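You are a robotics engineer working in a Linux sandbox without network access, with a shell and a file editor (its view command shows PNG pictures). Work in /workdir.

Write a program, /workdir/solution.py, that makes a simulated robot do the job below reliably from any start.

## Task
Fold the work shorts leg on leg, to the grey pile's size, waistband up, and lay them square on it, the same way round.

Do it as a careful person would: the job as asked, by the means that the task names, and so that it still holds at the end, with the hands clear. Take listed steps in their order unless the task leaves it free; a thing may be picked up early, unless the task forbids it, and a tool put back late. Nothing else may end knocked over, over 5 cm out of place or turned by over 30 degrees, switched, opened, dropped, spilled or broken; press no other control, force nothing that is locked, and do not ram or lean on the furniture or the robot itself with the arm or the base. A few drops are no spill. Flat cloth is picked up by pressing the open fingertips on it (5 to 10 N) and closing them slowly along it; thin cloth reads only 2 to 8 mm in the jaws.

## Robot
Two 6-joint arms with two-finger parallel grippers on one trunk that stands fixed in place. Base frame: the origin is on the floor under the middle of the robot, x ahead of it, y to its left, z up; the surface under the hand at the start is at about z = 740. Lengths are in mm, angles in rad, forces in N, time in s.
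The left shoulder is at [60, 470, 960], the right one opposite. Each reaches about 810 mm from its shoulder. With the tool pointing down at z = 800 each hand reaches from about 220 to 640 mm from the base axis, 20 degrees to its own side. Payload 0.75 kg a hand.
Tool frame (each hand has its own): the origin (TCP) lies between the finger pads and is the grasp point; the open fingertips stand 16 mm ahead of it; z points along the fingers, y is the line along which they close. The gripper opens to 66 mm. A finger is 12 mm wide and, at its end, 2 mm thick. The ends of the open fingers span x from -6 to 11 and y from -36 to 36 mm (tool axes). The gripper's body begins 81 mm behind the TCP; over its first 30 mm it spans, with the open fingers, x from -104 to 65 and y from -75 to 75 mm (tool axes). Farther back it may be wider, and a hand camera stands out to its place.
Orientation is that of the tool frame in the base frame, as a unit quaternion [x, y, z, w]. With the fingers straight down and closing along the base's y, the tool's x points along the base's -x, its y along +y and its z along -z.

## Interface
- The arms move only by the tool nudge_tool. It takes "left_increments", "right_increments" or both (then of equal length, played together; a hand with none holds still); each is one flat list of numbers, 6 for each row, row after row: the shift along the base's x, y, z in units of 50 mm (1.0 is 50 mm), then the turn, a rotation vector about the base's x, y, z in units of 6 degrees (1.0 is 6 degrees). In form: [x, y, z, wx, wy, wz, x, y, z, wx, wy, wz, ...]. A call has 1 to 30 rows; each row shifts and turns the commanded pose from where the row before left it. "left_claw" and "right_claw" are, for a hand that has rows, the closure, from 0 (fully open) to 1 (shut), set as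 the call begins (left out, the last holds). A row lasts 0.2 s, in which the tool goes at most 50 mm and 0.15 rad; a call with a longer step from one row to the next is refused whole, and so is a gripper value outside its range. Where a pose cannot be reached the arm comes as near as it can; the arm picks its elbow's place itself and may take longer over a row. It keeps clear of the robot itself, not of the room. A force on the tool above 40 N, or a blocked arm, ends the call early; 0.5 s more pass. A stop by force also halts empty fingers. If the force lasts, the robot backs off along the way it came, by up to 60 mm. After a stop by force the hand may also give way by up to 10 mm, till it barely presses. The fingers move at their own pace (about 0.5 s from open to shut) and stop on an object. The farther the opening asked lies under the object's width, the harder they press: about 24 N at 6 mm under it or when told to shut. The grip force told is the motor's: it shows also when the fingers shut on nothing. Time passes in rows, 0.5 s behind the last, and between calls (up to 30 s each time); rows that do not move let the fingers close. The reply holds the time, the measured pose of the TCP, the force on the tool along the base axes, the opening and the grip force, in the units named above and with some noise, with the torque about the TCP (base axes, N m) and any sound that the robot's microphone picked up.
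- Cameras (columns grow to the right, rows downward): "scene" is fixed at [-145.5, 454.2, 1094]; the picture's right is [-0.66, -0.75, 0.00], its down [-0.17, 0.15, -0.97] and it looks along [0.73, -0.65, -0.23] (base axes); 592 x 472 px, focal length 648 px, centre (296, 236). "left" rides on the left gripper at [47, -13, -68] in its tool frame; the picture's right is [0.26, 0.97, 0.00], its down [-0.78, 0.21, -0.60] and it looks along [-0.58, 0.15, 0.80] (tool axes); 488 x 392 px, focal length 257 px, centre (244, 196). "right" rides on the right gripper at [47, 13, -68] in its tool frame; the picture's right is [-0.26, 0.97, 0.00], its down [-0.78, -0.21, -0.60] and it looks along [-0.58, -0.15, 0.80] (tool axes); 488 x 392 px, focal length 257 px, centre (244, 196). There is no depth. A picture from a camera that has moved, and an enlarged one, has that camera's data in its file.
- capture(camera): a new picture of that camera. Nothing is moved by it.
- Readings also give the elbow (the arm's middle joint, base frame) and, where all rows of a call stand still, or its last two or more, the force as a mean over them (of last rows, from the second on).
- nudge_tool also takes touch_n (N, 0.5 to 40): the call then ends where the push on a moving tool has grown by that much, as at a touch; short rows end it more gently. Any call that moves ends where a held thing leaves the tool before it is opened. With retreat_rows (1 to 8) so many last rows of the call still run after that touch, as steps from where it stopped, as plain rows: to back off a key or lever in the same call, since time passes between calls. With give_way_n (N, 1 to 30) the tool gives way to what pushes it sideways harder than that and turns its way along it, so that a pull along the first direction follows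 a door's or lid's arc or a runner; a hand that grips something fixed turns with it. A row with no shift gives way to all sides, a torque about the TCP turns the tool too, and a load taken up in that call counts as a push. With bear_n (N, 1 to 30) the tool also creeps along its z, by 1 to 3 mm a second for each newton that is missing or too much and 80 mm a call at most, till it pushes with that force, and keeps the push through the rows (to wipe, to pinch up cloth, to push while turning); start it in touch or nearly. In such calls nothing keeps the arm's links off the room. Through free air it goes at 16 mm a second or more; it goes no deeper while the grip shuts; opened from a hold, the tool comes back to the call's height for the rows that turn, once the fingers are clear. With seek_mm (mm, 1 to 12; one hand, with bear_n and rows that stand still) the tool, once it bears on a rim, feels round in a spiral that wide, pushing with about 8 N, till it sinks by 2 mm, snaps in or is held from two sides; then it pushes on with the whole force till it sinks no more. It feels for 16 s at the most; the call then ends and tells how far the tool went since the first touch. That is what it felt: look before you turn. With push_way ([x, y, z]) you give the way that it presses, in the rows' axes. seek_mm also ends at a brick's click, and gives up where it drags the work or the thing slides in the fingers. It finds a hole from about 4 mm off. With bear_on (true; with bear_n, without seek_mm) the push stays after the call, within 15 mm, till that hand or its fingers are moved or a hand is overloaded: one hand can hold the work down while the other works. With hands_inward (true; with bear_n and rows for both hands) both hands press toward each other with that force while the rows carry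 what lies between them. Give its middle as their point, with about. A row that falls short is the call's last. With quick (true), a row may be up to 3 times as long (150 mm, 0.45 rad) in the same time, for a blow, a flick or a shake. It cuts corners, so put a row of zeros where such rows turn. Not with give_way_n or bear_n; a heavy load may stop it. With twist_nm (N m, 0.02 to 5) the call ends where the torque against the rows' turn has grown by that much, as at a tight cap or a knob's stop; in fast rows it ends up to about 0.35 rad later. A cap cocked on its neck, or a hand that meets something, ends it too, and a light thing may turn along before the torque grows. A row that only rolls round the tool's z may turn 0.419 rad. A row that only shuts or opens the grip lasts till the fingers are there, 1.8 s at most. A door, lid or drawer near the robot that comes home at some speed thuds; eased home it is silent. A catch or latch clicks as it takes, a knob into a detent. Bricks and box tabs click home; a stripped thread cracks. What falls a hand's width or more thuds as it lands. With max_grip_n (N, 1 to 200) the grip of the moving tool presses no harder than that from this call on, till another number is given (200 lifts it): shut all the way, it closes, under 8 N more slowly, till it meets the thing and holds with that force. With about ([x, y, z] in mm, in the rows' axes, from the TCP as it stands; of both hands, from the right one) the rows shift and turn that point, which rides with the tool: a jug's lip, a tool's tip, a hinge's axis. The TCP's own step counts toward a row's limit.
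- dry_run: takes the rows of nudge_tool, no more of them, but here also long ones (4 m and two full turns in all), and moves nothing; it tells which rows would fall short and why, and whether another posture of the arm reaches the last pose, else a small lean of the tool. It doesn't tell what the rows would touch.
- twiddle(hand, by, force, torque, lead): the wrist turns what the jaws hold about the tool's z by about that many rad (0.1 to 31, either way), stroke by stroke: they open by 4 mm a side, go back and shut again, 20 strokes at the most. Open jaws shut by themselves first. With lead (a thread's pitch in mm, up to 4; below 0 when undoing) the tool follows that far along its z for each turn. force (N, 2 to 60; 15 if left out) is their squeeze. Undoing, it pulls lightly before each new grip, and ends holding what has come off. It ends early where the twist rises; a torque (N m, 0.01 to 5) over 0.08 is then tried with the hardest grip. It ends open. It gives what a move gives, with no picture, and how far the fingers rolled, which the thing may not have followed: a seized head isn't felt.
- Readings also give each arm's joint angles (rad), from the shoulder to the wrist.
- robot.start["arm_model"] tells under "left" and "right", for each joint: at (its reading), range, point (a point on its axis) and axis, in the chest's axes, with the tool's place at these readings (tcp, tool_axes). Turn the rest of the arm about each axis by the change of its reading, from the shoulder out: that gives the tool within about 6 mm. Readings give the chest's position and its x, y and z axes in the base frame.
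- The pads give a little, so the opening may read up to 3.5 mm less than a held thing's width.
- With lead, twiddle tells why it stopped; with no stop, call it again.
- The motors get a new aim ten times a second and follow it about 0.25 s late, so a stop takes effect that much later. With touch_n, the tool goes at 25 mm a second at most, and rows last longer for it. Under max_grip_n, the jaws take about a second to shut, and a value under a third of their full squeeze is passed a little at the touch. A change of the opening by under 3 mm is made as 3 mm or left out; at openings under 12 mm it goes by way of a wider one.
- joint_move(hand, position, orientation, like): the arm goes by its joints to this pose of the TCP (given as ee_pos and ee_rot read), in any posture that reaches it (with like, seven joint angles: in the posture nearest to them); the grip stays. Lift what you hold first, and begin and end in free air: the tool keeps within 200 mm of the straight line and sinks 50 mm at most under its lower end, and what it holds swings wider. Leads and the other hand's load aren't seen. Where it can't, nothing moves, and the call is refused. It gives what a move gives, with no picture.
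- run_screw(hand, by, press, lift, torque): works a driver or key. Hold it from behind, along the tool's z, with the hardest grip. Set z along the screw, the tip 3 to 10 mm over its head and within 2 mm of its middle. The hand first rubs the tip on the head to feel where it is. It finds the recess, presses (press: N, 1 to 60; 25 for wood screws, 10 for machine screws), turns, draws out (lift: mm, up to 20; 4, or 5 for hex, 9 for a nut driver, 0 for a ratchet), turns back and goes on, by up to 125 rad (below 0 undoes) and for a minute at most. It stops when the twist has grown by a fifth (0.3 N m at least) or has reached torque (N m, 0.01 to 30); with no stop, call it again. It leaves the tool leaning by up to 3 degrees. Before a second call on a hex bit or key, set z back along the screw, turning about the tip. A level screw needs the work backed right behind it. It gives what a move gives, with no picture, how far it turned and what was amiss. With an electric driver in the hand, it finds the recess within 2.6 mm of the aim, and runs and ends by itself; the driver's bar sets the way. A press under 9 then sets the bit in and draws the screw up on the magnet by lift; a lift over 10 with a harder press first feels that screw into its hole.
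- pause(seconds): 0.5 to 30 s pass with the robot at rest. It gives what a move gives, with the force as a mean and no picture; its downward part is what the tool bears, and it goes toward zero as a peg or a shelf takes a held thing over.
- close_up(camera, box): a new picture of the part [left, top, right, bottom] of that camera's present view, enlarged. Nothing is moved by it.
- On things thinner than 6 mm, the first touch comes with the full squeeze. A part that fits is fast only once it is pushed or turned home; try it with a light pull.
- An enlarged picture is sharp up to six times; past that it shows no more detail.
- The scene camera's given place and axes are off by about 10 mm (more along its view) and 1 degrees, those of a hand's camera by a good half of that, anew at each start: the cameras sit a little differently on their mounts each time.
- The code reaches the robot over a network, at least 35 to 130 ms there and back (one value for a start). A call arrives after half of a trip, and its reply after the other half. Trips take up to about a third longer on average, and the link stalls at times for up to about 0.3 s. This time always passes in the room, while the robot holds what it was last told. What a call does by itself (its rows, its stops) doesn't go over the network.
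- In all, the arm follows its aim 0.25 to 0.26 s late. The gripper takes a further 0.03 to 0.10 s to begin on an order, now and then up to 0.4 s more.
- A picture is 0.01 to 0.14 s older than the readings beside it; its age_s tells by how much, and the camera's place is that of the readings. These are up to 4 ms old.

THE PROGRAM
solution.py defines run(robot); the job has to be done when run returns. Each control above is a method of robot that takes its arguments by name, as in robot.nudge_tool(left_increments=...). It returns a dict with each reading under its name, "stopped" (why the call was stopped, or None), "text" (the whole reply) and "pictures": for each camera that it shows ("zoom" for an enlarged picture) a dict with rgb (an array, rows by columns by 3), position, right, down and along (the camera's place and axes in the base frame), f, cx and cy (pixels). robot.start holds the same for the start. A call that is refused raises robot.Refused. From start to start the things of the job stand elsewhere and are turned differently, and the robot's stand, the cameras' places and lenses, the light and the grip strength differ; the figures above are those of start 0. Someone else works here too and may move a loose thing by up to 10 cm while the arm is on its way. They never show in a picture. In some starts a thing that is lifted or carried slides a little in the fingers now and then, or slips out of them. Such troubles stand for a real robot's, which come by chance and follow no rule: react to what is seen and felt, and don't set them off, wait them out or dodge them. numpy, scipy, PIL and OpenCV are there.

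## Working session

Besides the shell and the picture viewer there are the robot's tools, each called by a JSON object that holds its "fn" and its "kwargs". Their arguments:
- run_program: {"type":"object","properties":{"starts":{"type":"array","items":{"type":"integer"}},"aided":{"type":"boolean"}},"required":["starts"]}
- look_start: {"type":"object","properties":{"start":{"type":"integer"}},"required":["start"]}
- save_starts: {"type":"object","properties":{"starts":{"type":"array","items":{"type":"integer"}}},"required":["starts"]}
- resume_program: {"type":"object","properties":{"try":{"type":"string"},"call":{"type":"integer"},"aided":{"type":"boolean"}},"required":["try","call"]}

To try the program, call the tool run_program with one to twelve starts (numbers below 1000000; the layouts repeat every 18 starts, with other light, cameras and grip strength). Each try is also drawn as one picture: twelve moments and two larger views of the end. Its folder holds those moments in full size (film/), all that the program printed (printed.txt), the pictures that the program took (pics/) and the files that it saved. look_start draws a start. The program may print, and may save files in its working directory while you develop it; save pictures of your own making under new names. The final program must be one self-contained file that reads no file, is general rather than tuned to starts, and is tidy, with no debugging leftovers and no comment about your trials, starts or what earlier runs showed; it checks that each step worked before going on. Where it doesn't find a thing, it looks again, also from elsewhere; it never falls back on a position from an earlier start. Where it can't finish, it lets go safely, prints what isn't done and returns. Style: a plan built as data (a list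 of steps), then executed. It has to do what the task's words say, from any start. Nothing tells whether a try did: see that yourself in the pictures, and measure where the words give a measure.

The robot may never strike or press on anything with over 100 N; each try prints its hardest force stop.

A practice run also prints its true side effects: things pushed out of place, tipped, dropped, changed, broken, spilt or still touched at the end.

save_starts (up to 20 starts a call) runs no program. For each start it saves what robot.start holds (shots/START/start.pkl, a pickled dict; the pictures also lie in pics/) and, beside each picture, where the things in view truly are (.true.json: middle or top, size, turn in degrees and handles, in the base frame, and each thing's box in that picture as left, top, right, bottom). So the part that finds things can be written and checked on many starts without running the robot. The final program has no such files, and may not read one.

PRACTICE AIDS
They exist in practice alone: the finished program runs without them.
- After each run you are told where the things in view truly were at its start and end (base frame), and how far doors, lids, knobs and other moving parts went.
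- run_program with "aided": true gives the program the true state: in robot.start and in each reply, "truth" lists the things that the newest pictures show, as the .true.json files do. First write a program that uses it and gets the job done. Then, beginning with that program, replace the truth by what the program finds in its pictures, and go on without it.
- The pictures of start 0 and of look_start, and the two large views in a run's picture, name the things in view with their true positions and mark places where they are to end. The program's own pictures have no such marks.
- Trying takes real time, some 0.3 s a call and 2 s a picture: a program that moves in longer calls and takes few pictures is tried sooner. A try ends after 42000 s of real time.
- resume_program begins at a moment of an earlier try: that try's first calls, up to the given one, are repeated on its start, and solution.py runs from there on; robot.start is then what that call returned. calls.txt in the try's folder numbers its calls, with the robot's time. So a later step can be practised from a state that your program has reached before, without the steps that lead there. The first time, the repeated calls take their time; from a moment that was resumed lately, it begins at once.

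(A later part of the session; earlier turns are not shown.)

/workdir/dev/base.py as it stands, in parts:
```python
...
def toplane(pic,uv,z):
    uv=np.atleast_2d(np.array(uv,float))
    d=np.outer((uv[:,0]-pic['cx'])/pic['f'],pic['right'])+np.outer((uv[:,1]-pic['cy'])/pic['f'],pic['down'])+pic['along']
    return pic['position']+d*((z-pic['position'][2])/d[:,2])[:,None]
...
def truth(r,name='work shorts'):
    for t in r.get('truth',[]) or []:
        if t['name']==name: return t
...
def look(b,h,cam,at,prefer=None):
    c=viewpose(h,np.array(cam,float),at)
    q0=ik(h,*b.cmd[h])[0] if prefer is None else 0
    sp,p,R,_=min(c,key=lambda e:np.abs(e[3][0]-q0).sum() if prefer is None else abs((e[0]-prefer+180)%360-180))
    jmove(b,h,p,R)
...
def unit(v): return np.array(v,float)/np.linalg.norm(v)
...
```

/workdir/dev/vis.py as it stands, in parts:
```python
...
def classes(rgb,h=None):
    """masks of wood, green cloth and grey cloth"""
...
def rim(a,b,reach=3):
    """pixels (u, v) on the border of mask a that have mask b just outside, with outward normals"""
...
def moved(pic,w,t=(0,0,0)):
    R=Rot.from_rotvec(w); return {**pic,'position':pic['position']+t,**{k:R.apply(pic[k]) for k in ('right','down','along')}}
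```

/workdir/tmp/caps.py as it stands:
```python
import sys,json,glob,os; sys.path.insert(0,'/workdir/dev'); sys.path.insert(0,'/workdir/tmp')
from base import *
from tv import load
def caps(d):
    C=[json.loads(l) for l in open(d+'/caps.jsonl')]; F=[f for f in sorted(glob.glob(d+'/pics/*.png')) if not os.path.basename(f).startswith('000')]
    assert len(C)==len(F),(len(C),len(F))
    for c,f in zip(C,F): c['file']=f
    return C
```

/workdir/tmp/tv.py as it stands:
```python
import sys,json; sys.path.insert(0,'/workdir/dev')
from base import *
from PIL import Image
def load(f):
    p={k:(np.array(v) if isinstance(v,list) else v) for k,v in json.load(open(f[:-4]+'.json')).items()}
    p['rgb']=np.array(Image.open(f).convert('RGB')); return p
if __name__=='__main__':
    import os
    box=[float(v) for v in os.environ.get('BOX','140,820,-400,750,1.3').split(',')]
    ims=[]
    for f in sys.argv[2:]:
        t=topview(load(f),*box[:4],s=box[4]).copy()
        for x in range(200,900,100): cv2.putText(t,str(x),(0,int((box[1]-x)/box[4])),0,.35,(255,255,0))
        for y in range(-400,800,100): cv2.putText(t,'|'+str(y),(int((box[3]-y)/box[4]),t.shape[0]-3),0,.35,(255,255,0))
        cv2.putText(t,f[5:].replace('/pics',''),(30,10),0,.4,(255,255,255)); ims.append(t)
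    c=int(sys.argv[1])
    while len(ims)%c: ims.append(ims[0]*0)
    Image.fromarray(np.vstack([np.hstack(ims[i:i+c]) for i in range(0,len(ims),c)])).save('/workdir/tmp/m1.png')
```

```bash
cd /workdir
cat > tmp/cal.py <<'EOF'
import sys; sys.path.insert(0,'/workdir/tmp')
from caps import *
exec(open('/workdir/dev/vis.py').read())
def dense(P,step=1.):
    out=[];N=[]
    for a,b in zip(P,np.roll(P,-1,0)):
        n=max(1,int(np.linalg.norm(b-a)/step)); out+=list(a+(b-a)*np.arange(n)[:,None]/n); t=unit(b-a); N+=[[t[1],-t[0]]]*n
    return np.array(out),np.array(N)
half=np.array([[189, 0], [186,7],[176, 13], [165, 17], [140, 20], [100, 25], [60, 29], [20, 33], [0, 35], [0, 317], [20, 313], [60, 310], [100, 306], [140, 301], [170, 297], [180, 292], [188, 286], [196, 283], [210, 283], [240, 278], [280, 269], [320, 256], [360, 240], [400, 221], [420, 210], [435, 201], [450, 198], [465, 198], [480, 197]],float)
M,N=dense(np.vstack([half,half[:0:-1]*[1,-1]])[::-1]); tree=cKDTree(M)
def fit(p,uv,o,sig=12,x=None):
    def f(x):
        X=toplane(moved(p,x[:3]/57.3,x[3:]),uv,744)[:,:2]-o; d,i=tree.query(X); return np.r_[((X-M[i])*N[i]).sum(1)/2,x[3:]/sig,x[:3]/5]
    x=np.zeros(6) if x is None else x
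    for sc in (15,4,1): x=least_squares(f,x,loss='cauchy',f_scale=sc).x
    return x,np.median(np.abs(f(x)))*2
def views(k):
    C=caps(f'/workdir/runs/024_start{k}')[:24]; o=np.mean(truth(C[0])['own_corners'][:2],0)[:2]; out=[]
    for c in C:
        p=load(c['file']); h=c['cam']; w,g,y=classes(p['rgb'],h); uv=rim(g,w)[0][::2]; X=toplane(p,uv,744)
        ok=(tree.query(X[:,:2]-o)[0]<70); out.append((h,c,p,uv[ok],o))
    return out
if __name__=='__main__':
  for k in (13,6):
    for h,c,p,uv,o in views(k):
        if len(uv)<100: continue
        x,r=fit(p,uv,o); R=Rot.from_quat(c[h+'_ee_rot']); tip=np.array(c[h+'_ee_pos'])
        te=x[3:]+np.cross(x[:3]/57.3,tip-p['position'])
        print(k,h[0],len(uv),'rot',x[:3],'tool',R.inv().apply(x[:3]),'tcp',te.round(),'tool',R.inv().apply(te).round(),'q',np.array(c[h+'_joint angles'])[[0,1,3,4,5,6]])
EOF
python3 tmp/cal.py | sed 's/\[ */[/g; s/  */ /g'
```

```text
13 r 510 rot [2.1 4.3 -2.9] tool [1.2 -2.8 4.8] tcp [-6. -17. -0.] tool [-10. 12. -8.] q [1. 0.2 1.4 -0.5 0.9 -2.5]
13 r 374 rot [2.8 4.3 -2.1] tool [2.7 -0.4 4.9] tcp [-1. -10. 6.] tool [-3. 5. -10.] q [0.6 0.2 1.6 0.3 0.7 2.7]
13 r 412 rot [2.1 3.4 -5.3] tool [-2.3 -2.3 5.8] tcp [3. -14. 2.] tool [3. 14. -2.] q [0.9 -0.2 2.3 -1.1 0.5 -1.5]
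13 r 364 rot [0.8 4.5 -3.5] tool [0.6 -2.3 5.3] tcp [4. -19. 1.] tool [-11. 13. -9.] q [1.1 0.3 1.6 -0.5 0.5 -2.8]
13 r 353 rot [2.5 3.1 -2.1] tool [0.6 3. 3.3] tcp [2. -7. 14.] tool [2. 2. -16.] q [0.5 0.4 1.6 0.7 1. 1.5]
13 r 407 rot [2.2 2.4 -2.4] tool [-0.9 -3.6 1.8] tcp [-17. -2. 2.] tool [-10. 12. -7.] q [1. 0.7 0.7 -0.6 1.9 -1.7]
13 r 578 rot [2. 2.5 -0.2] tool [-1.5 2.8 0.2] tcp [5. -11. 15.] tool [4. -3. -18.] q [0.6 0.6 0.8 0.7 1.8 0.9]
13 r 458 rot [0.5 3.8 -2.3] tool [-0.6 3.9 2.2] tcp [5. -8. 12.] tool [-5. -9. -12.] q [1.2 0.6 1.1 0. 1.5 1.2]
13 r 358 rot [-2.7 6.1 -3.4] tool [2.1 6.2 3.8] tcp [24. 2. 11.] tool [-22. 2. -15.] q [1.1 0.6 1.4 0.2 1.2 1.1]
13 r 317 rot [3.8 -4.9 -4.7] tool [6.2 -3. 3.6] tcp [-45. 4. -18.] tool [-8. 43. 21.] q [0.5 0.2 1.7 0.2 1.2 -1.3]
13 r 225 rot [-2.6 -3.4 -3. ] tool [3.6 3.2 2.2] tcp [-4. 13. 32.] tool [-21. 2. -27.] q [0.4 0.3 2. 0.3 0.9 -1.6]
13 r 144 rot [1.3 2. -4.5] tool [-0.6 1.1 5. ] tcp [6. -1. -1.] tool [-4. -4. 3.] q [0.8 0.7 1.1 -0.1 1.1 0.3]
13 l 121 rot [-1.6 -2.1 -1.5] tool [-1.7 2.5 -0.2] tcp [2. -1. -1.] tool [1. 1. 2.] q [0.3 -0.4 2.1 -0.5 0.9 -2.8]
13 l 436 rot [-1.6 -3.3 -1. ] tool [-1.2 3.6 0.2] tcp [-10. -13. 4.] tool [-3. 15. -8.] q [0.8 -0.1 1.9 -0.4 0.9 -2.4]
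13 l 376 rot [-2.1 -2.7 -1.5] tool [-1.1 3.4 1.1] tcp [-19. -12. 4.] tool [-2. 22. -8.] q [0.9 0.1 1.8 -0.3 0.5 -2.7]
13 l 424 rot [-2.5 -5.2 -1.3] tool [-5.3 -1.4 -2.4] tcp [-3. -13. -3.] tool [-12. -0. -6.] q [1. 0.6 1.1 -0.5 1.9 -0.8]
13 l 398 rot [1.9 -2.5 1.6] tool [2.4 -2.6 0.3] tcp [-11. 5. -7.] tool [-5. 12. 3.] q [0.4 0.1 1.6 0.7 1.3 1.5]
13 l 415 rot [1.7 -3.8 2. ] tool [-1. -4. -2.] tcp [-1. 0. -10.] tool [-5. 2. 9.] q [0.5 0.5 0.9 0.4 2.1 0.6]
13 l 307 rot [-1.1 -3.3 0.5] tool [1.1 -3.2 -0.6] tcp [13. -8. 1.] tool [-13. -8. -2.] q [1.1 0.2 1.6 0. 1.4 1.1]
13 l 312 rot [-0.1 -3.1 -0.4] tool [-0. -3.1 0.4] tcp [13. -10. -2.] tool [-13. -10. 0.] q [1.1 0.5 1.7 0.2 1.1 1. ]
13 l 172 rot [-0.2 -3.2 0.7] tool [-3.2 -0.8 0.3] tcp [4. -16. 9.] tool [-19. 1. -4.] q [0.9 0.6 1.1 0.2 1.2 -0.5]
13 l 124 rot [3.6 -4.7 5.4] tool [-7. 2.7 -2.8] tcp [-20. -53. 9.] tool [-49. -29. 12.] q [0.9 0.7 1.2 0.3 0.8 -0.6]
13 l 224 rot [-11. -0.8 -12.2] tool [15. -5.5 3.7] tcp [85. -29. -54.] tool [-37. 10. 98.] q [0.9 0.8 1.1 -0.4 0.7 0.7]
6 r 510 rot [3.2 0.6 -0.2] tool [2.1 1.1 2.1] tcp [-15. 1. 0.] tool [-9. -8. -8.] q [1. 0.3 1.4 -0.5 0.9 -2.5]
6 r 276 rot [3.2 -1. -1.7] tool [-0.1 3.2 2. ] tcp [-9. -5. 2.] tool [-6. -4. -7.] q [0.6 0.2 1.6 0.3 0.7 2.7]
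6 r 412 rot [2.6 1.1 -0.8] tool [1.3 -0.5 2.6] tcp [-14. 7. -2.] tool [-11. -9. -7.] q [0.9 -0.2 2.3 -1.1 0.5 -1.5]
6 r 393 rot [3.1 0.8 -0.3] tool [0.9 2.2 2.2] tcp [-11. -3. 1.] tool [-3. -8. -8.] q [1.1 0.3 1.6 -0.5 0.5 -2.8]
6 r 318 rot [2.6 -1.1 -2. ] tool [-2.5 2.2 0.8] tcp [1. -3. 4.] tool [-0. 1. -6.] q [0.5 0.4 1.6 0.7 1. 1.5]
6 r 396 rot [2.7 0.3 0.4] tool [2. -1.8 0.6] tcp [-18. 11. -5.] tool [-20. 2. -7.] q [1. 0.7 0.7 -0.6 1.9 -1.7]
6 r 590 rot [3.5 -0.5 -0.9] tool [-3.4 0.2 -1.3] tcp [1. 2. 3.] tool [1. 3. -2.] q [0.6 0.6 0.8 0.7 1.8 0.9]
6 r 422 rot [3.5 2.1 -0.4] tool [-3.5 2.1 0.2] tcp [10. 5. 5.] tool [-10. 5. -6.] q [1.2 0.6 1.1 0. 1.5 1.2]
6 r 260 rot [5.9 2.2 -1.6] tool [-6.1 2.2 0.5] tcp [15. -0. 9.] tool [-13. -0. -11.] q [1.1 0.6 1.4 0.2 1.2 1.1]
6 r 372 rot [2.7 -0.8 -1. ] tool [1.4 -2.5 0.7] tcp [1. 17. 8.] tool [-18. -4. -5.] q [0.5 0.2 1.7 0.2 1.2 -1.3]
6 r 205 rot [1.1 -1.3 -2. ] tool [1.9 -0.8 1.5] tcp [-1. 10. 18.] tool [-14. -1. -15.] q [0.4 0.3 2. 0.3 0.9 -1.6]
6 r 172 rot [3.9 0.2 -1.1] tool [-2.9 -1.8 2.2] tcp [5. 5. 6.] tool [-8. 2. -4.] q [0.8 0.7 1.1 -0.1 1.1 0.3]
6 l 351 rot [-8.4 1.1 4.4] tool [-4.4 -1.9 -8.2] tcp [2. 10. -35.] tool [-20. -0. 31.] q [0.3 -0.4 2.1 -0.5 0.9 -2.8]
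6 l 224 rot [-2.2 -11.3 7.6] tool [9.1 9.9 -2.9] tcp [-72. -19. -2.] tool [-35. 63. -20.] q [-0.3 -0.1 2. 0.6 1. 1.8]
6 l 506 rot [-3.3 2.2 4.6] tool [-0.4 -1.7 -5.8] tcp [-10. -1. -3.] tool [-9. 3. -3.] q [0.8 -0.1 1.9 -0.4 0.9 -2.4]
6 l 391 rot [-4.5 3.9 3.2] tool [-1.8 -0. -6.5] tcp [4. 13. -24.] tool [-20. -13. 13.] q [0.9 0.1 1.8 -0.3 0.5 -2.7]
6 l 351 rot [-1.4 -1.1 4.6] tool [1.7 -1.1 -4.4] tcp [0. -0. -1.] tool [-1. 1. 1.] q [1. 0.6 1.1 -0.5 1.9 -0.8]
6 l 412 rot [2.4 2.1 2.3] tool [-0.8 -2.2 -3.1] tcp [-4. -19. -2.] tool [14. -0. 14.] q [0.4 0.1 1.6 0.7 1.3 1.5]
6 l 658 rot [1.3 1.9 3.4] tool [0.8 1.3 -3.8] tcp [6. 5. 4.] tool [-3. 4. -7.] q [0.5 0.5 0.9 0.4 2.1 0.6]
6 l 445 rot [1.2 1.9 5.6] tool [-1.1 2.1 -5.6] tcp [15. 8. -1.] tool [-15. 8. 1.] q [1.1 0.2 1.6 0. 1.4 1.1]
6 l 339 rot [4. 3.9 6.3] tool [-2.8 4. -6.8] tcp [26. 6. -1.] tool [-26. 6. -4.] q [1.1 0.5 1.7 0.2 1.1 1. ]
6 l 182 rot [3.2 4.4 4.8] tool [2. 3.9 -5.7] tcp [13. -18. 12.] tool [-23. 10. -5.] q [0.9 0.6 1.2 0.2 1.2 -0.5]
6 l 200 rot [-3. -0.2 1.2] tool [1.3 -1.4 -2.6] tcp [224. -125. -175.] tool [-92. -20. 296.] q [0.9 0.7 1.1 -0.4 0.7 0.7]
```

```bash
cd /workdir; ls; ls dev tmp runs
```

```text
dev
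pics
runs
shots
solution.py
start0
tmp
dev:
base.py
e1.py
e10.py
e11.py
e12.py
e13.py
e14.py
e15.py
e16.py
e17.py
e18.py
e19.py
e2.py
e3.py
e4.py
e5.py
e6.py
e7.py
e8.py
e9.py
h2.py
mock.py
vis.py

runs:
002_start1
003_start4
004_start4
005_start4
006_start4
007_start10
007_start13
007_start15
008_start10
008_start13
008_start15
009_start10
009_start11
009_start13
009_start15
010_start10
010_start11
010_start13
010_start15
011_start10
012_start10
013_start10
013_start11
013_start13
013_start15
014_start10
014_start11
014_start13
014_start15
015_start10
015_start11
015_start13
015_start15
016_start10
016_start11
016_start13
016_start15
017_start10
018_start10
018_start11
018_start13
018_start15
019_start10
019_start11
019_start13
019_start15
020_start10
020_start11
020_start13
020_start15
021_start15
022_start15
023_start0
023_start1
023_start10
023_start11
023_start12
023_start13
023_start14
023_start15
023_start3
023_start4
023_start6
023_start7
024_start11
024_start13
024_start4
024_start6

tmp:
cal.py
caps.py
fs.txt
last.sh
lg.sh
log.txt
m1.png
mont.py
t.py
tv.py
```

```bash
cd /workdir; cat dev/base.py dev/h2.py
```

```text
import numpy as np, cv2, pickle
from scipy.spatial.transform import Rotation as Rot, Slerp
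np.set_printoptions(precision=1, suppress=True, linewidth=160)
TABLE=740.
_LOG=[]
def log(*a):
    with open('log.txt','a') as f: print(*a,file=f)
SH={'left':np.array([60.,470,960]),'right':np.array([60.,-470,960])}
DOWN=Rot.from_quat([0,1,0,0])
def ori(yaw=0,tilt=0,az=None):
    """fingers down, turned by yaw (deg), then leaned so that they point by tilt toward azimuth az"""
    az=yaw if az is None else az
    a=np.radians(az)
    return Rot.from_rotvec(np.radians(tilt)*np.array([np.sin(a),-np.cos(a),0]))*Rot.from_euler('z',yaw,degrees=True)*DOWN
def keep(b,r,cam):
    import json
    with open('caps.jsonl','a') as f: f.write(json.dumps({'n':b.n,'cam':cam,**{k:v for k,v in {**b.last,**r}.items() if k not in('pictures','text')}},default=lambda o:np.array(o).tolist())+'\n')
class Bot:
    def __init__(s,robot,verbose=True):
        s.r=robot; s.last=robot.start; s.v=verbose; s.n=0; s.lastcap=-5
        s.cmd={h:s.pose(h) for h in SH}
    def pose(s,h):
        return np.array(s.last[h+'_ee_pos'],float),Rot.from_quat(s.last[h+'_ee_rot'])
    def rows(s,h,ways,step,n=None):
        p,R=s.cmd[h]; out=[]
        for k,(q,Q) in enumerate(ways):
            m=n[k]
            d=(np.array(q,float)-p)/m; w=(Q*R.inv()).as_rotvec()/m
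            out+=[list(d/50)+list(np.degrees(w)/6)]*m
            p,R=np.array(q,float),Q
        return out
    def go(s,step=40,turn=0.13,hold=0,claw=None,tag='',**kw):
        ways={h:kw.pop(h) for h in SH if h in kw}
        ways={h:(w if isinstance(w,list) else [w]) for h,w in ways.items()}
        K=len(next(iter(ways.values()))); n=[1]*K
        for h,w in ways.items():
            p,R=s.cmd[h]
            for k,(q,Q) in enumerate(w):
                n[k]=max(n[k],int(np.ceil(np.linalg.norm(np.array(q)-p)/step)),int(np.ceil((Q*R.inv()).magnitude()/turn)))
                p,R=np.array(q,float),Q
        rows={h:s.rows(h,w,step,n)+[[0]*6]*hold for h,w in ways.items()}
        N=sum(n)+hold
        for i in range(0,N,30):
            a={h+'_increments':[float(x) for r in rows[h][i:i+30] for x in r] for h in rows}
            if claw is not None:
                for h in rows: a[h+'_claw']=claw[h] if isinstance(claw,dict) else claw
            s.last=s.r.nudge_tool(**a,**kw); s.n+=1
            bad=[l for l in s.last['text'].split('\n') if 'short' in l and 'shorts' not in l or 'out of reach' in l]
            if bad: log('   SHORT',bad); s.last['stopped']=s.last['stopped'] or 'short'
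            if s.last['stopped']: break
        for h,w in ways.items(): s.cmd[h]=(np.array(w[-1][0],float),w[-1][1])
        s.show(ways,tag)
        if s.last['stopped']:
            for h in ways: s.cmd[h]=s.pose(h)
        return s.last
    def show(s,hs,tag=''):
        if not s.v: return
        for h in hs:
            p,R=s.pose(h); c,C=s.cmd[h]
            log(f"#{s.n} {tag} t={s.last['time']:.1f} {h} p={p} dp={p-c} dr={np.degrees((R*C.inv()).as_rotvec())} F={np.array(s.last[h+'_wrist_force'])} w={s.last[h+'_width']} g={s.last[h+'_gripper_force']}",s.last['stopped'] or '')
    def cap(s,cam,name=None):
        r=s.r.capture(camera=cam); s.n+=1
        if name: pickle.dump(r,open(name+'.pkl','wb'))
        keep(s,r,cam)
        for t in r.get('truth',[]) or []:
            if t.get('name')=='work shorts':
                m='   truth %s c=%s neck=%s top=%s open=%s %s'%(np.array(t['own_corners']).astype(int).tolist(),t['centre'],t['neck'],t['top_z'],t['lies_open'],{k:v for k,v in t.items() if k not in('box','name','own_corners','centre','neck','top_z','lies_open','corners')})
                pass
        s.lastcap=s.n
        return r['pictures'][cam]
L1,L2,L3,BEND=305.9,300.,200.,0.1974
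def ik(h,p,R):
    """waist azimuth, shoulder, elbow, forearm roll, wrist pitch, wrist roll; None if out of reach"""
    M=R.as_matrix(); w=np.array(p,float)-L3*M[:,2]-SH[h]
    az=np.arctan2(w[1],w[0]); r=np.hypot(w[0],w[1]); d=np.hypot(r,w[2])
    if d>L1+L2-1e-6 or d<50: return None
    el=np.arctan2(w[2],r)
    a1=el+np.arccos((L1**2+d*d-L2**2)/(2*L1*d)); a2=el-np.arccos((L2**2+d*d-L1**2)/(2*L2*d))
    q1=np.pi/2-a1-BEND; q3=np.pi/2-a2-q1
    F=Rot.from_euler('ZY',[az,-a2]).as_matrix()
    T=F.T@np.c_[M[:,2],M[:,1],-M[:,0]]
    q5=np.arccos(np.clip(T[0,0],-1,1)); q4=np.arctan2(T[1,0],-T[2,0]); q6=np.arctan2(T[0,1],T[0,2])
    return np.array([az,q1,q3,q4,q5,q6]),d
def wrap(a): return (a+np.pi)%(2*np.pi)-np.pi
def other(q): return np.array([q[0],q[1],q[2],wrap(q[3]+np.pi),-q[4],wrap(q[5]+np.pi)])
def nearest(q,q0): return min((q,other(q)),key=lambda e:np.abs(wrap(e-q0)).sum())
def okpose(h,p,R,dmax=590):
    s=ik(h,p,R)
    if s is None: return False
    q,d=s
    return d<dmax and -1.7<q[1]<1.17 and 0.1<q[2]<3.0 and 0.15<q[4]<2.13 and abs(q[5])<2.98 and abs(q[3])<2.9
def azim(h,p): return np.degrees(np.arctan2(p[1]-SH[h][1],p[0]-SH[h][0]))
def camof(h,p,R):
    s=-1 if h=='left' else 1
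    return np.array(p)+R.apply([47,13*s,-68]),R.apply([-0.577,-0.15*s,0.802])
def toplane(pic,uv,z):
    uv=np.atleast_2d(np.array(uv,float))
    d=np.outer((uv[:,0]-pic['cx'])/pic['f'],pic['right'])+np.outer((uv[:,1]-pic['cy'])/pic['f'],pic['down'])+pic['along']
    return pic['position']+d*((z-pic['position'][2])/d[:,2])[:,None]
def topix(pic,P):
    d=np.atleast_2d(np.array(P,float))-pic['position']; a=d@pic['along']
    return np.c_[pic['cx']+pic['f']*(d@pic['right'])/a,pic['cy']+pic['f']*(d@pic['down'])/a]
def viewpose(h,cam,look,spin=None):
    """tool pose with the camera at cam looking at look; the spin is searched"""
    s=-1 if h=='left' else 1
    a=np.array([-0.577,-0.15*s,0.802]);a/=np.linalg.norm(a); r=np.array([-0.26*s,0.966,0]); r-=a*(a@r); r/=np.linalg.norm(r)
    Ct=np.c_[r,np.cross(a,r),a]
    v=np.array(look,float)-cam; v/=np.linalg.norm(v); out=[]
    for sp in ([spin] if spin is not None else range(-180,180,10)):
        d=np.array([np.cos(np.radians(sp)),np.sin(np.radians(sp)),0]); d-=v*(v@d); d/=np.linalg.norm(d)
        R=Rot.from_matrix(np.c_[np.cross(d,v),d,v]@Ct.T); p=np.array(cam)-R.apply([47,13*s,-68])
        if okpose(h,p,R) or spin is not None: out.append((sp,p,R,ik(h,p,R)))
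    return out

def truth(r,name='work shorts'):
    for t in r.get('truth',[]) or []:
        if t['name']==name: return t
def grip_ori(h,p,yaw,dmax=580,lift=0):
    """least lean about the closing axis that reaches p"""
    for t in range(0,56,2):
        for sg in (1,-1):
            R=ori(yaw,sg*t)
            if okpose(h,p,R,dmax): return R
def lean_ori(h,p,yaw,dmax=580):
    for t in range(0,86,2):
        R=ori(yaw,t,azim(h,p))
        if okpose(h,p,R,dmax): return R
def pinch(b,h,p,R,force=7,z0=TABLE,grip=60,claw=0):
    p=np.array([p[0],p[1],z0+3.])-R.apply([0,0,16])
    b.go(**{h:(p+[0,0,70],R)},claw=claw,tag='above')
    b.go(**{h:(p+[0,0,5],R)},step=20,tag='near')
    b.go(**{h:b.cmd[h]},hold=11,bear_n=force,push_way=[0,0,-1],tag='bear')
    b.go(**{h:b.cmd[h]},hold=5,bear_n=force,push_way=[0,0,-1],claw=1,max_grip_n=grip,tag='shut')
    b.cmd[h]=(b.pose(h)[0],R)
def look(b,h,cam,at,prefer=None):
    c=viewpose(h,np.array(cam,float),at)
    q0=ik(h,*b.cmd[h])[0] if prefer is None else 0
    sp,p,R,_=min(c,key=lambda e:np.abs(e[3][0]-q0).sum() if prefer is None else abs((e[0]-prefer+180)%360-180))
    jmove(b,h,p,R)
def jmove(b,h,p,R,neg=False):
    q=ik(h,p,R)[0]; q=other(q) if neg else q; s=-1 if h=='left' else 1
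    b.last=b.r.joint_move(hand=h,position=[float(x) for x in p],orientation=[float(x) for x in R.as_quat()],like=[float(x) for x in (s*q[0],q[1],0,q[2],s*q[3],q[4],s*q[5])]); b.n+=1
    b.cmd[h]=(np.array(p,float),R); b.show([h],'jm')
def startno(robot,starts):
    return min(starts,key=lambda i:np.abs(np.array(LEFT0[i])-robot.start['left_ee_pos']).sum())
LEFT0={0: [378.1, 176.9, 994.5], 1: [335.6, 108.5, 1007.5], 2: [335.4, 109.5, 1044.9], 3: [318.1, 154.3, 1022.6], 4: [423.7, 249.8, 992.3], 5: [311.9, 165.7, 1057.8], 6: [387.7, 316.0, 992.0], 7: [332.1, 120.1, 1013.3], 8: [330.4, 123.2, 1019.9], 9: [335.5, 109.3, 1016.3], 10: [326.3, 134.6, 1052.2], 11: [367.8, 198.1, 1021.6], 12: [328.8, 127.9, 1046.6], 13: [328.6, 128.8, 992.1], 14: [327.8, 129.8, 1009.7], 15: [323.9, 140.3, 1004.4], 16: [273.6, 91.3, 1066.2], 17: [434.5, 233.2, 973.6]}

def lean(R,tilt,az):
    a=np.radians(az); return Rot.from_rotvec(np.radians(tilt)*np.array([np.sin(a),-np.cos(a),0]))*R
def reach(h,p,R,dmax=578):
    """R, leaned away from the shoulder no more than needed"""
    for t in range(0,86,2):
        Q=lean(R,t,azim(h,p)); s=ik(h,p,Q)
        if s is not None and s[1]<dmax and s[0][4]<2.08: return np.array(p,float),Q
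    log('UNREACHABLE',h,p); return np.array(p,float),Q
def tr(b,cam='scene'):
    for cm in (cam,'right','left'):
        r=b.r.capture(camera=cm); b.n+=1; t=truth(r); keep(b,r,cm)
        if t: break
    else: raise Fail('no truth')
    log('   truth %s neck=%s top=%s open=%s'%(np.array(t['own_corners']).astype(int).tolist(),t['neck'],t['top_z'],t['lies_open']))
    return np.array(t['own_corners']),np.array(t['neck'])
def unit(v): return np.array(v,float)/np.linalg.norm(v)
def dirv(a): return np.array([np.cos(np.radians(a)),np.sin(np.radians(a)),0.])
def ang(v): return np.degrees(np.arctan2(v[1],v[0]))

def grip_any(h,g,yaw,dmax=582,maxt=36):
    best=None
    for dy in sorted(range(-60,61,5),key=abs):
        for t in range(0,56,2):
            R=ori(yaw+dy,t*np.sign(np.cos(np.radians(yaw+dy-azim(h,g)))))
            p=np.array([g[0],g[1],743.])-R.apply([0,0,16]); s=ik(h,p,R)
            if s is not None and s[1]<dmax:
                c=t+abs(dy)*1.0
                if best is None or c<best[0]: best=(c,R,dy,t)
                break
    log('grip',np.array(g),'yaw',round(yaw),'dy,t',best[2:])
    return best[1]
def release(b,h,back=(0,0,0),claw=0.3):
    b.go(**{h:b.cmd[h]},claw=claw,hold=2,tag='open')
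    p,R=b.cmd[h]; b.go(**{h:reach(h,p+np.array(back)+[0,0,70],R,590)},step=20)
PILE={10:(370,494,-94),13:(336,491,-88),15:(427,501,-84),0:(407,490,-92),4:(501,531,-90),11:(357,505,-90),6:(335,610,-88),7:(415,436,-84),9:(382,453,-88),12:(374,437,-93),14:(398,431,-85),17:(422,536,-89)}
def topview(pic,x0=140,x1=820,y0=-400,y1=750,z=743,s=1.0):
    """picture of the plane z: x up, y to the left"""
    X,Y=np.meshgrid(np.arange(x1,x0,-s),np.arange(y1,y0,-s),indexing='ij')
    P=np.stack([X.ravel(),Y.ravel(),np.full(X.size,z)],1); uv=topix(pic,P)
    uv[(P-pic['position'])@pic['along']<1]=-9
    return cv2.remap(pic['rgb'],uv[:,0].reshape(X.shape).astype('f4')-.5,uv[:,1].reshape(X.shape).astype('f4')-.5,cv2.INTER_CUBIC)
def yawfor(h,g,yaw):
    """yaw or yaw+180, whichever leaves the wrist nearer its middle"""
    a=azim(h,g); return a+(yaw-a+90)%180-90
def flat(p): return np.array([p[0],p[1],0.])
def up(p,z): return np.array([p[0],p[1],float(z)])
def arc(h,p0,p1,peak,y0,y1,z0=765,z1=770,n=6,dmax=580):
    out=[]
    for s in np.linspace(0,1,n+1)[1:]:
        w=(1-np.cos(np.pi*s))/2
        out.append(reach(h,up(flat(p0)*(1-w)+flat(p1)*w,z0*(1-w)+z1*w+peak*np.sin(np.pi*s)),ori(y0*(1-s)+y1*s),dmax))
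    return out
MOCK=False
class Fail(Exception): pass
def aim(az,pitch,roll=0): return ori(az,90-pitch)*Rot.from_euler('z',roll,degrees=True)
def level(h,g,yaw,z=743,dmax=580,t0=0):
    """closing axis level, leaned about it no more than needed"""
    sg=np.sign(np.cos(np.radians(yaw-azim(h,g))))
    for t in range(t0,62,2):
        R=ori(yaw,t*sg); s=ik(h,up(g,z)-R.apply([0,0,16]),R)
        if s is not None and s[1]<dmax: return R
    raise Fail('no level pinch at %s'%g)
def take(b,h,g,R,claw=0.3,force=7,z0=TABLE,tries=2):
    for i in range(tries):
        pinch(b,h,g,R,force=force,claw=claw,z0=z0)
        b.go(**{h:(b.cmd[h][0]+[0,0,18],R)},tag='try')
        if b.last[h+'_width']>2.0: return
        log('   EMPTY'); claw=max(0,claw-0.3)
    raise Fail('empty pinch')
def settle(b,h,p,R,**kw):
    b.go(**{h:(p,R)},**kw); e=np.array(p)-b.pose(h)[0]
    if np.linalg.norm(e)>4: b.go(**{h:(p+e*1.2,R)},tag='settle')
def guard(f):
    def g(robot):
        try: f(robot)
        except Fail as e: log('FAIL',e); print('FAIL',e)
    return g
L='left'; Rt='right'
def tipof(b,h): p,R=b.pose(h); return p+R.apply([0,0,16])
def pinch2(b,G,force=8,claw=0,z0=TABLE+5,grip=60):
    """G: hand -> (point, R); both at once"""
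    P={h:(up(g,z0+3)-R.apply([0,0,16]),R) for h,(g,R) in G.items()}
    b.go(**{h:reach(h,p+[0,0,60],R,592) for h,(p,R) in P.items()},claw=claw,tag='above')
    b.go(**{h:(p+[0,0,5],R) for h,(p,R) in P.items()},step=20,tag='near')
    b.go(**{h:b.cmd[h] for h in G},hold=11,bear_n=force,push_way=[0,0,-1],tag='bear')
    b.go(**{h:b.cmd[h] for h in G},hold=5,bear_n=force,push_way=[0,0,-1],claw=1,max_grip_n=grip,tag='shut')
    for h in G: b.cmd[h]=(b.pose(h)[0],G[h][1])
def piles(b,cam):
    r=b.r.capture(camera=cam); b.n+=1; keep(b,r,cam)
    P=sorted([t for t in r.get('truth',[]) if t['name']=='folded shorts'],key=lambda t:-t['centre'][2])
    log('   piles',[(t['centre'],t['yaw']) for t in P]); return [(flat(t['centre']),t['yaw']+90) for t in P]
def rz(a): return Rot.from_euler('z',a,degrees=True)
def shove(b,c0,a0,c1,a1,side,half=158,leanby=25):
    """left hand pushes the pile from pose 0 to pose 1; side=+1: from its +y side"""
    th=np.radians(a1-a0); chord=c1-c0; Ln=np.linalg.norm(chord)*(1 if abs(th)<1e-3 else th/2/np.sin(th/2))
    v=rz(-a0-np.degrees(th)/2).apply(unit(chord)); off=np.clip(v[0]/v[1]*side*half+115**2*th/Ln/v[1],-95,95)
    log('   shove dir %.0f off %.0f len %.0f'%(ang(v),off,Ln))
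    def at(s,gap=0,z=746):
        a=a0+np.degrees(th)*s; c=c0+rz(a0+np.degrees(th)*s/2).apply(v)*Ln*s*np.sinc(th*s/2/np.pi)
        R=ori(a-90*side,leanby); g=c+rz(a).apply([off,side*(half+6+gap),0])
        return up(g,z)-R.apply([0,0,16]),R
    jmove(b,L,*at(0,25,860)); b.go(left=at(0,25,750),claw=0,step=30)
    b.go(left=b.cmd[L],hold=7,bear_n=3,push_way=[0,0,-1],tag='bear')
    b.go(left=[at(0,0,750)]+[at(s,0,750) for s in (.25,.5,.75,1)],step=14,hold=2,bear_n=3,push_way=[0,0,-1],tag='shove')
    b.cmd[L]=(b.pose(L)[0],b.cmd[L][1])
    b.go(left=[at(1,25,750),at(1,25,870)],step=25)
DN=dict(push_way=[0,0,-1])
def T(t,R): return np.array(t,float)-R.apply([0,0,16]),R
def TR(h,t,R,dmax=586):
    """tip at t, leaned away from the shoulder no more than needed"""
    for a in range(0,86,1):
        Q=lean(R,a,azim(h,t)); p=np.array(t,float)-Q.apply([0,0,16]); s=ik(h,p,Q)
        if s is not None and s[1]<dmax and s[0][4]<2.08: return p,Q
    log('UNREACHABLE',h,t); return p,Q
def rolled(R,a): return Rot.from_rotvec(np.radians(a)*unit(np.cross(R.apply([0,1,0]),[0,0,1])))*R
def roll_of(b,h): return np.degrees(np.arcsin(b.pose(h)[1].apply([0,1,0])[2]))
def hover(b,h,g,R,z,claw=0,fix=2):
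    b.go(**{h:TR(h,up(g,z+40),R,594)},claw=claw,tag='above')
    b.go(**{h:T(up(g,z),R)},step=20,tag='near')
    for i in range(fix):
        e=flat(np.array(g)-tipof(b,h))
        if np.linalg.norm(e)<2.5: break
        b.go(**{h:(b.cmd[h][0]+e,R)},tag='centre')
def bear(b,h,F,n=10,**kw): b.go(**{h:b.cmd[h]},hold=n,bear_n=F,tag='bear',**DN,**kw)
def feel_level(b,h,g,R,z0=TABLE+5,a=5):
    """roll at which both fingers touch"""
    hover(b,h,g,rolled(R,a),z0+14,fix=0); bear(b,h,5,8); r1,z1=roll_of(b,h),tipof(b,h)[2]
    b.cmd[h]=(up(b.cmd[h][0],b.pose(h)[0][2]),b.cmd[h][1])
    b.go(**{h:[T(up(g,z1+16),rolled(R,a)),T(up(g,z1+16),rolled(R,-a))]},tag='roll'); bear(b,h,5,9); r2,z2=roll_of(b,h),tipof(b,h)[2]
    r0=np.clip((r1+r2)/2-(z1-z2)/1.2,-5,5); z=(z1+z2)/2-0.3*(r1-r2)
    log('   level %s: rolls %.1f %.1f z %.1f %.1f -> %.1f z0 %.1f'%(h,r1,r2,z1,z2,r0,z))
    b.go(**{h:T(up(g,z+22),rolled(R,r0))},tag='roll')
    for i in range(2):
        e=flat(np.array(g)-tipof(b,h))
        if np.linalg.norm(e)<2.5: break
        b.go(**{h:(b.cmd[h][0]+e,b.cmd[h][1])},tag='centre')
    return r0
def grab(b,h,F,n=13):
    bear(b,h,F,n); t0=tipof(b,h); r=roll_of(b,h); m=b.last[h+'_moment']; b.cap(h)
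    b.go(**{h:b.cmd[h]},hold=6,bear_n=F,claw=1,max_grip_n=60,tag='shut',**DN)
    log('   grab %s F=%d roll %.1f->%.1f M=%s tip %s moved %s w=%s'%(h,F,r,roll_of(b,h),m,t0,tipof(b,h)-t0,b.last[h+'_width']))
    b.cmd[h]=(b.pose(h)[0],b.cmd[h][1])
def raise_(b,h,dz,**kw):
    p,R=b.cmd[h]; b.go(**{h:TR(h,p+R.apply([0,0,16])+[0,0,dz],R,592)},step=15,tag='raise',**kw)
    log('   raised %s w=%s'%(h,b.last[h+'_width']))
def tips(b,h): p,R=b.cmd[h]; return p+R.apply([0,0,16])
def drag(b,c0,a0,c1,a1,z,F=7,r=150):
    """left hand presses on the pile and takes it from pose 0 to pose 1"""
    th=np.radians(a1-a0); ch=c1-c0; v=rz(-(a0+a1)/2).apply(unit(ch)); off=np.clip(r*r*th/np.linalg.norm(ch),-70,70)*np.array([v[1],-v[0],0])
    def at(s,z):
        a=a0+(a1-a0)*s; return T(up(c0+ch*s+rz(a).apply(off),z),ori(a))
    jmove(b,L,*at(0,z+70)); b.go(left=at(0,z+10),claw=0,step=25); bear(b,L,F,10); t0=tipof(b,L); b.cap(L)
    b.go(left=[at(s,z+10) for s in (.25,.5,.75,1)],step=14,hold=2,bear_n=F,tag='drag',**DN); log('   dragged',t0,tipof(b,L)-t0,'asked',at(1,0)[0]-at(0,0)[0]); b.cap(L)
    b.cmd[L]=(b.pose(L)[0],b.cmd[L][1]); raise_(b,L,80)
```

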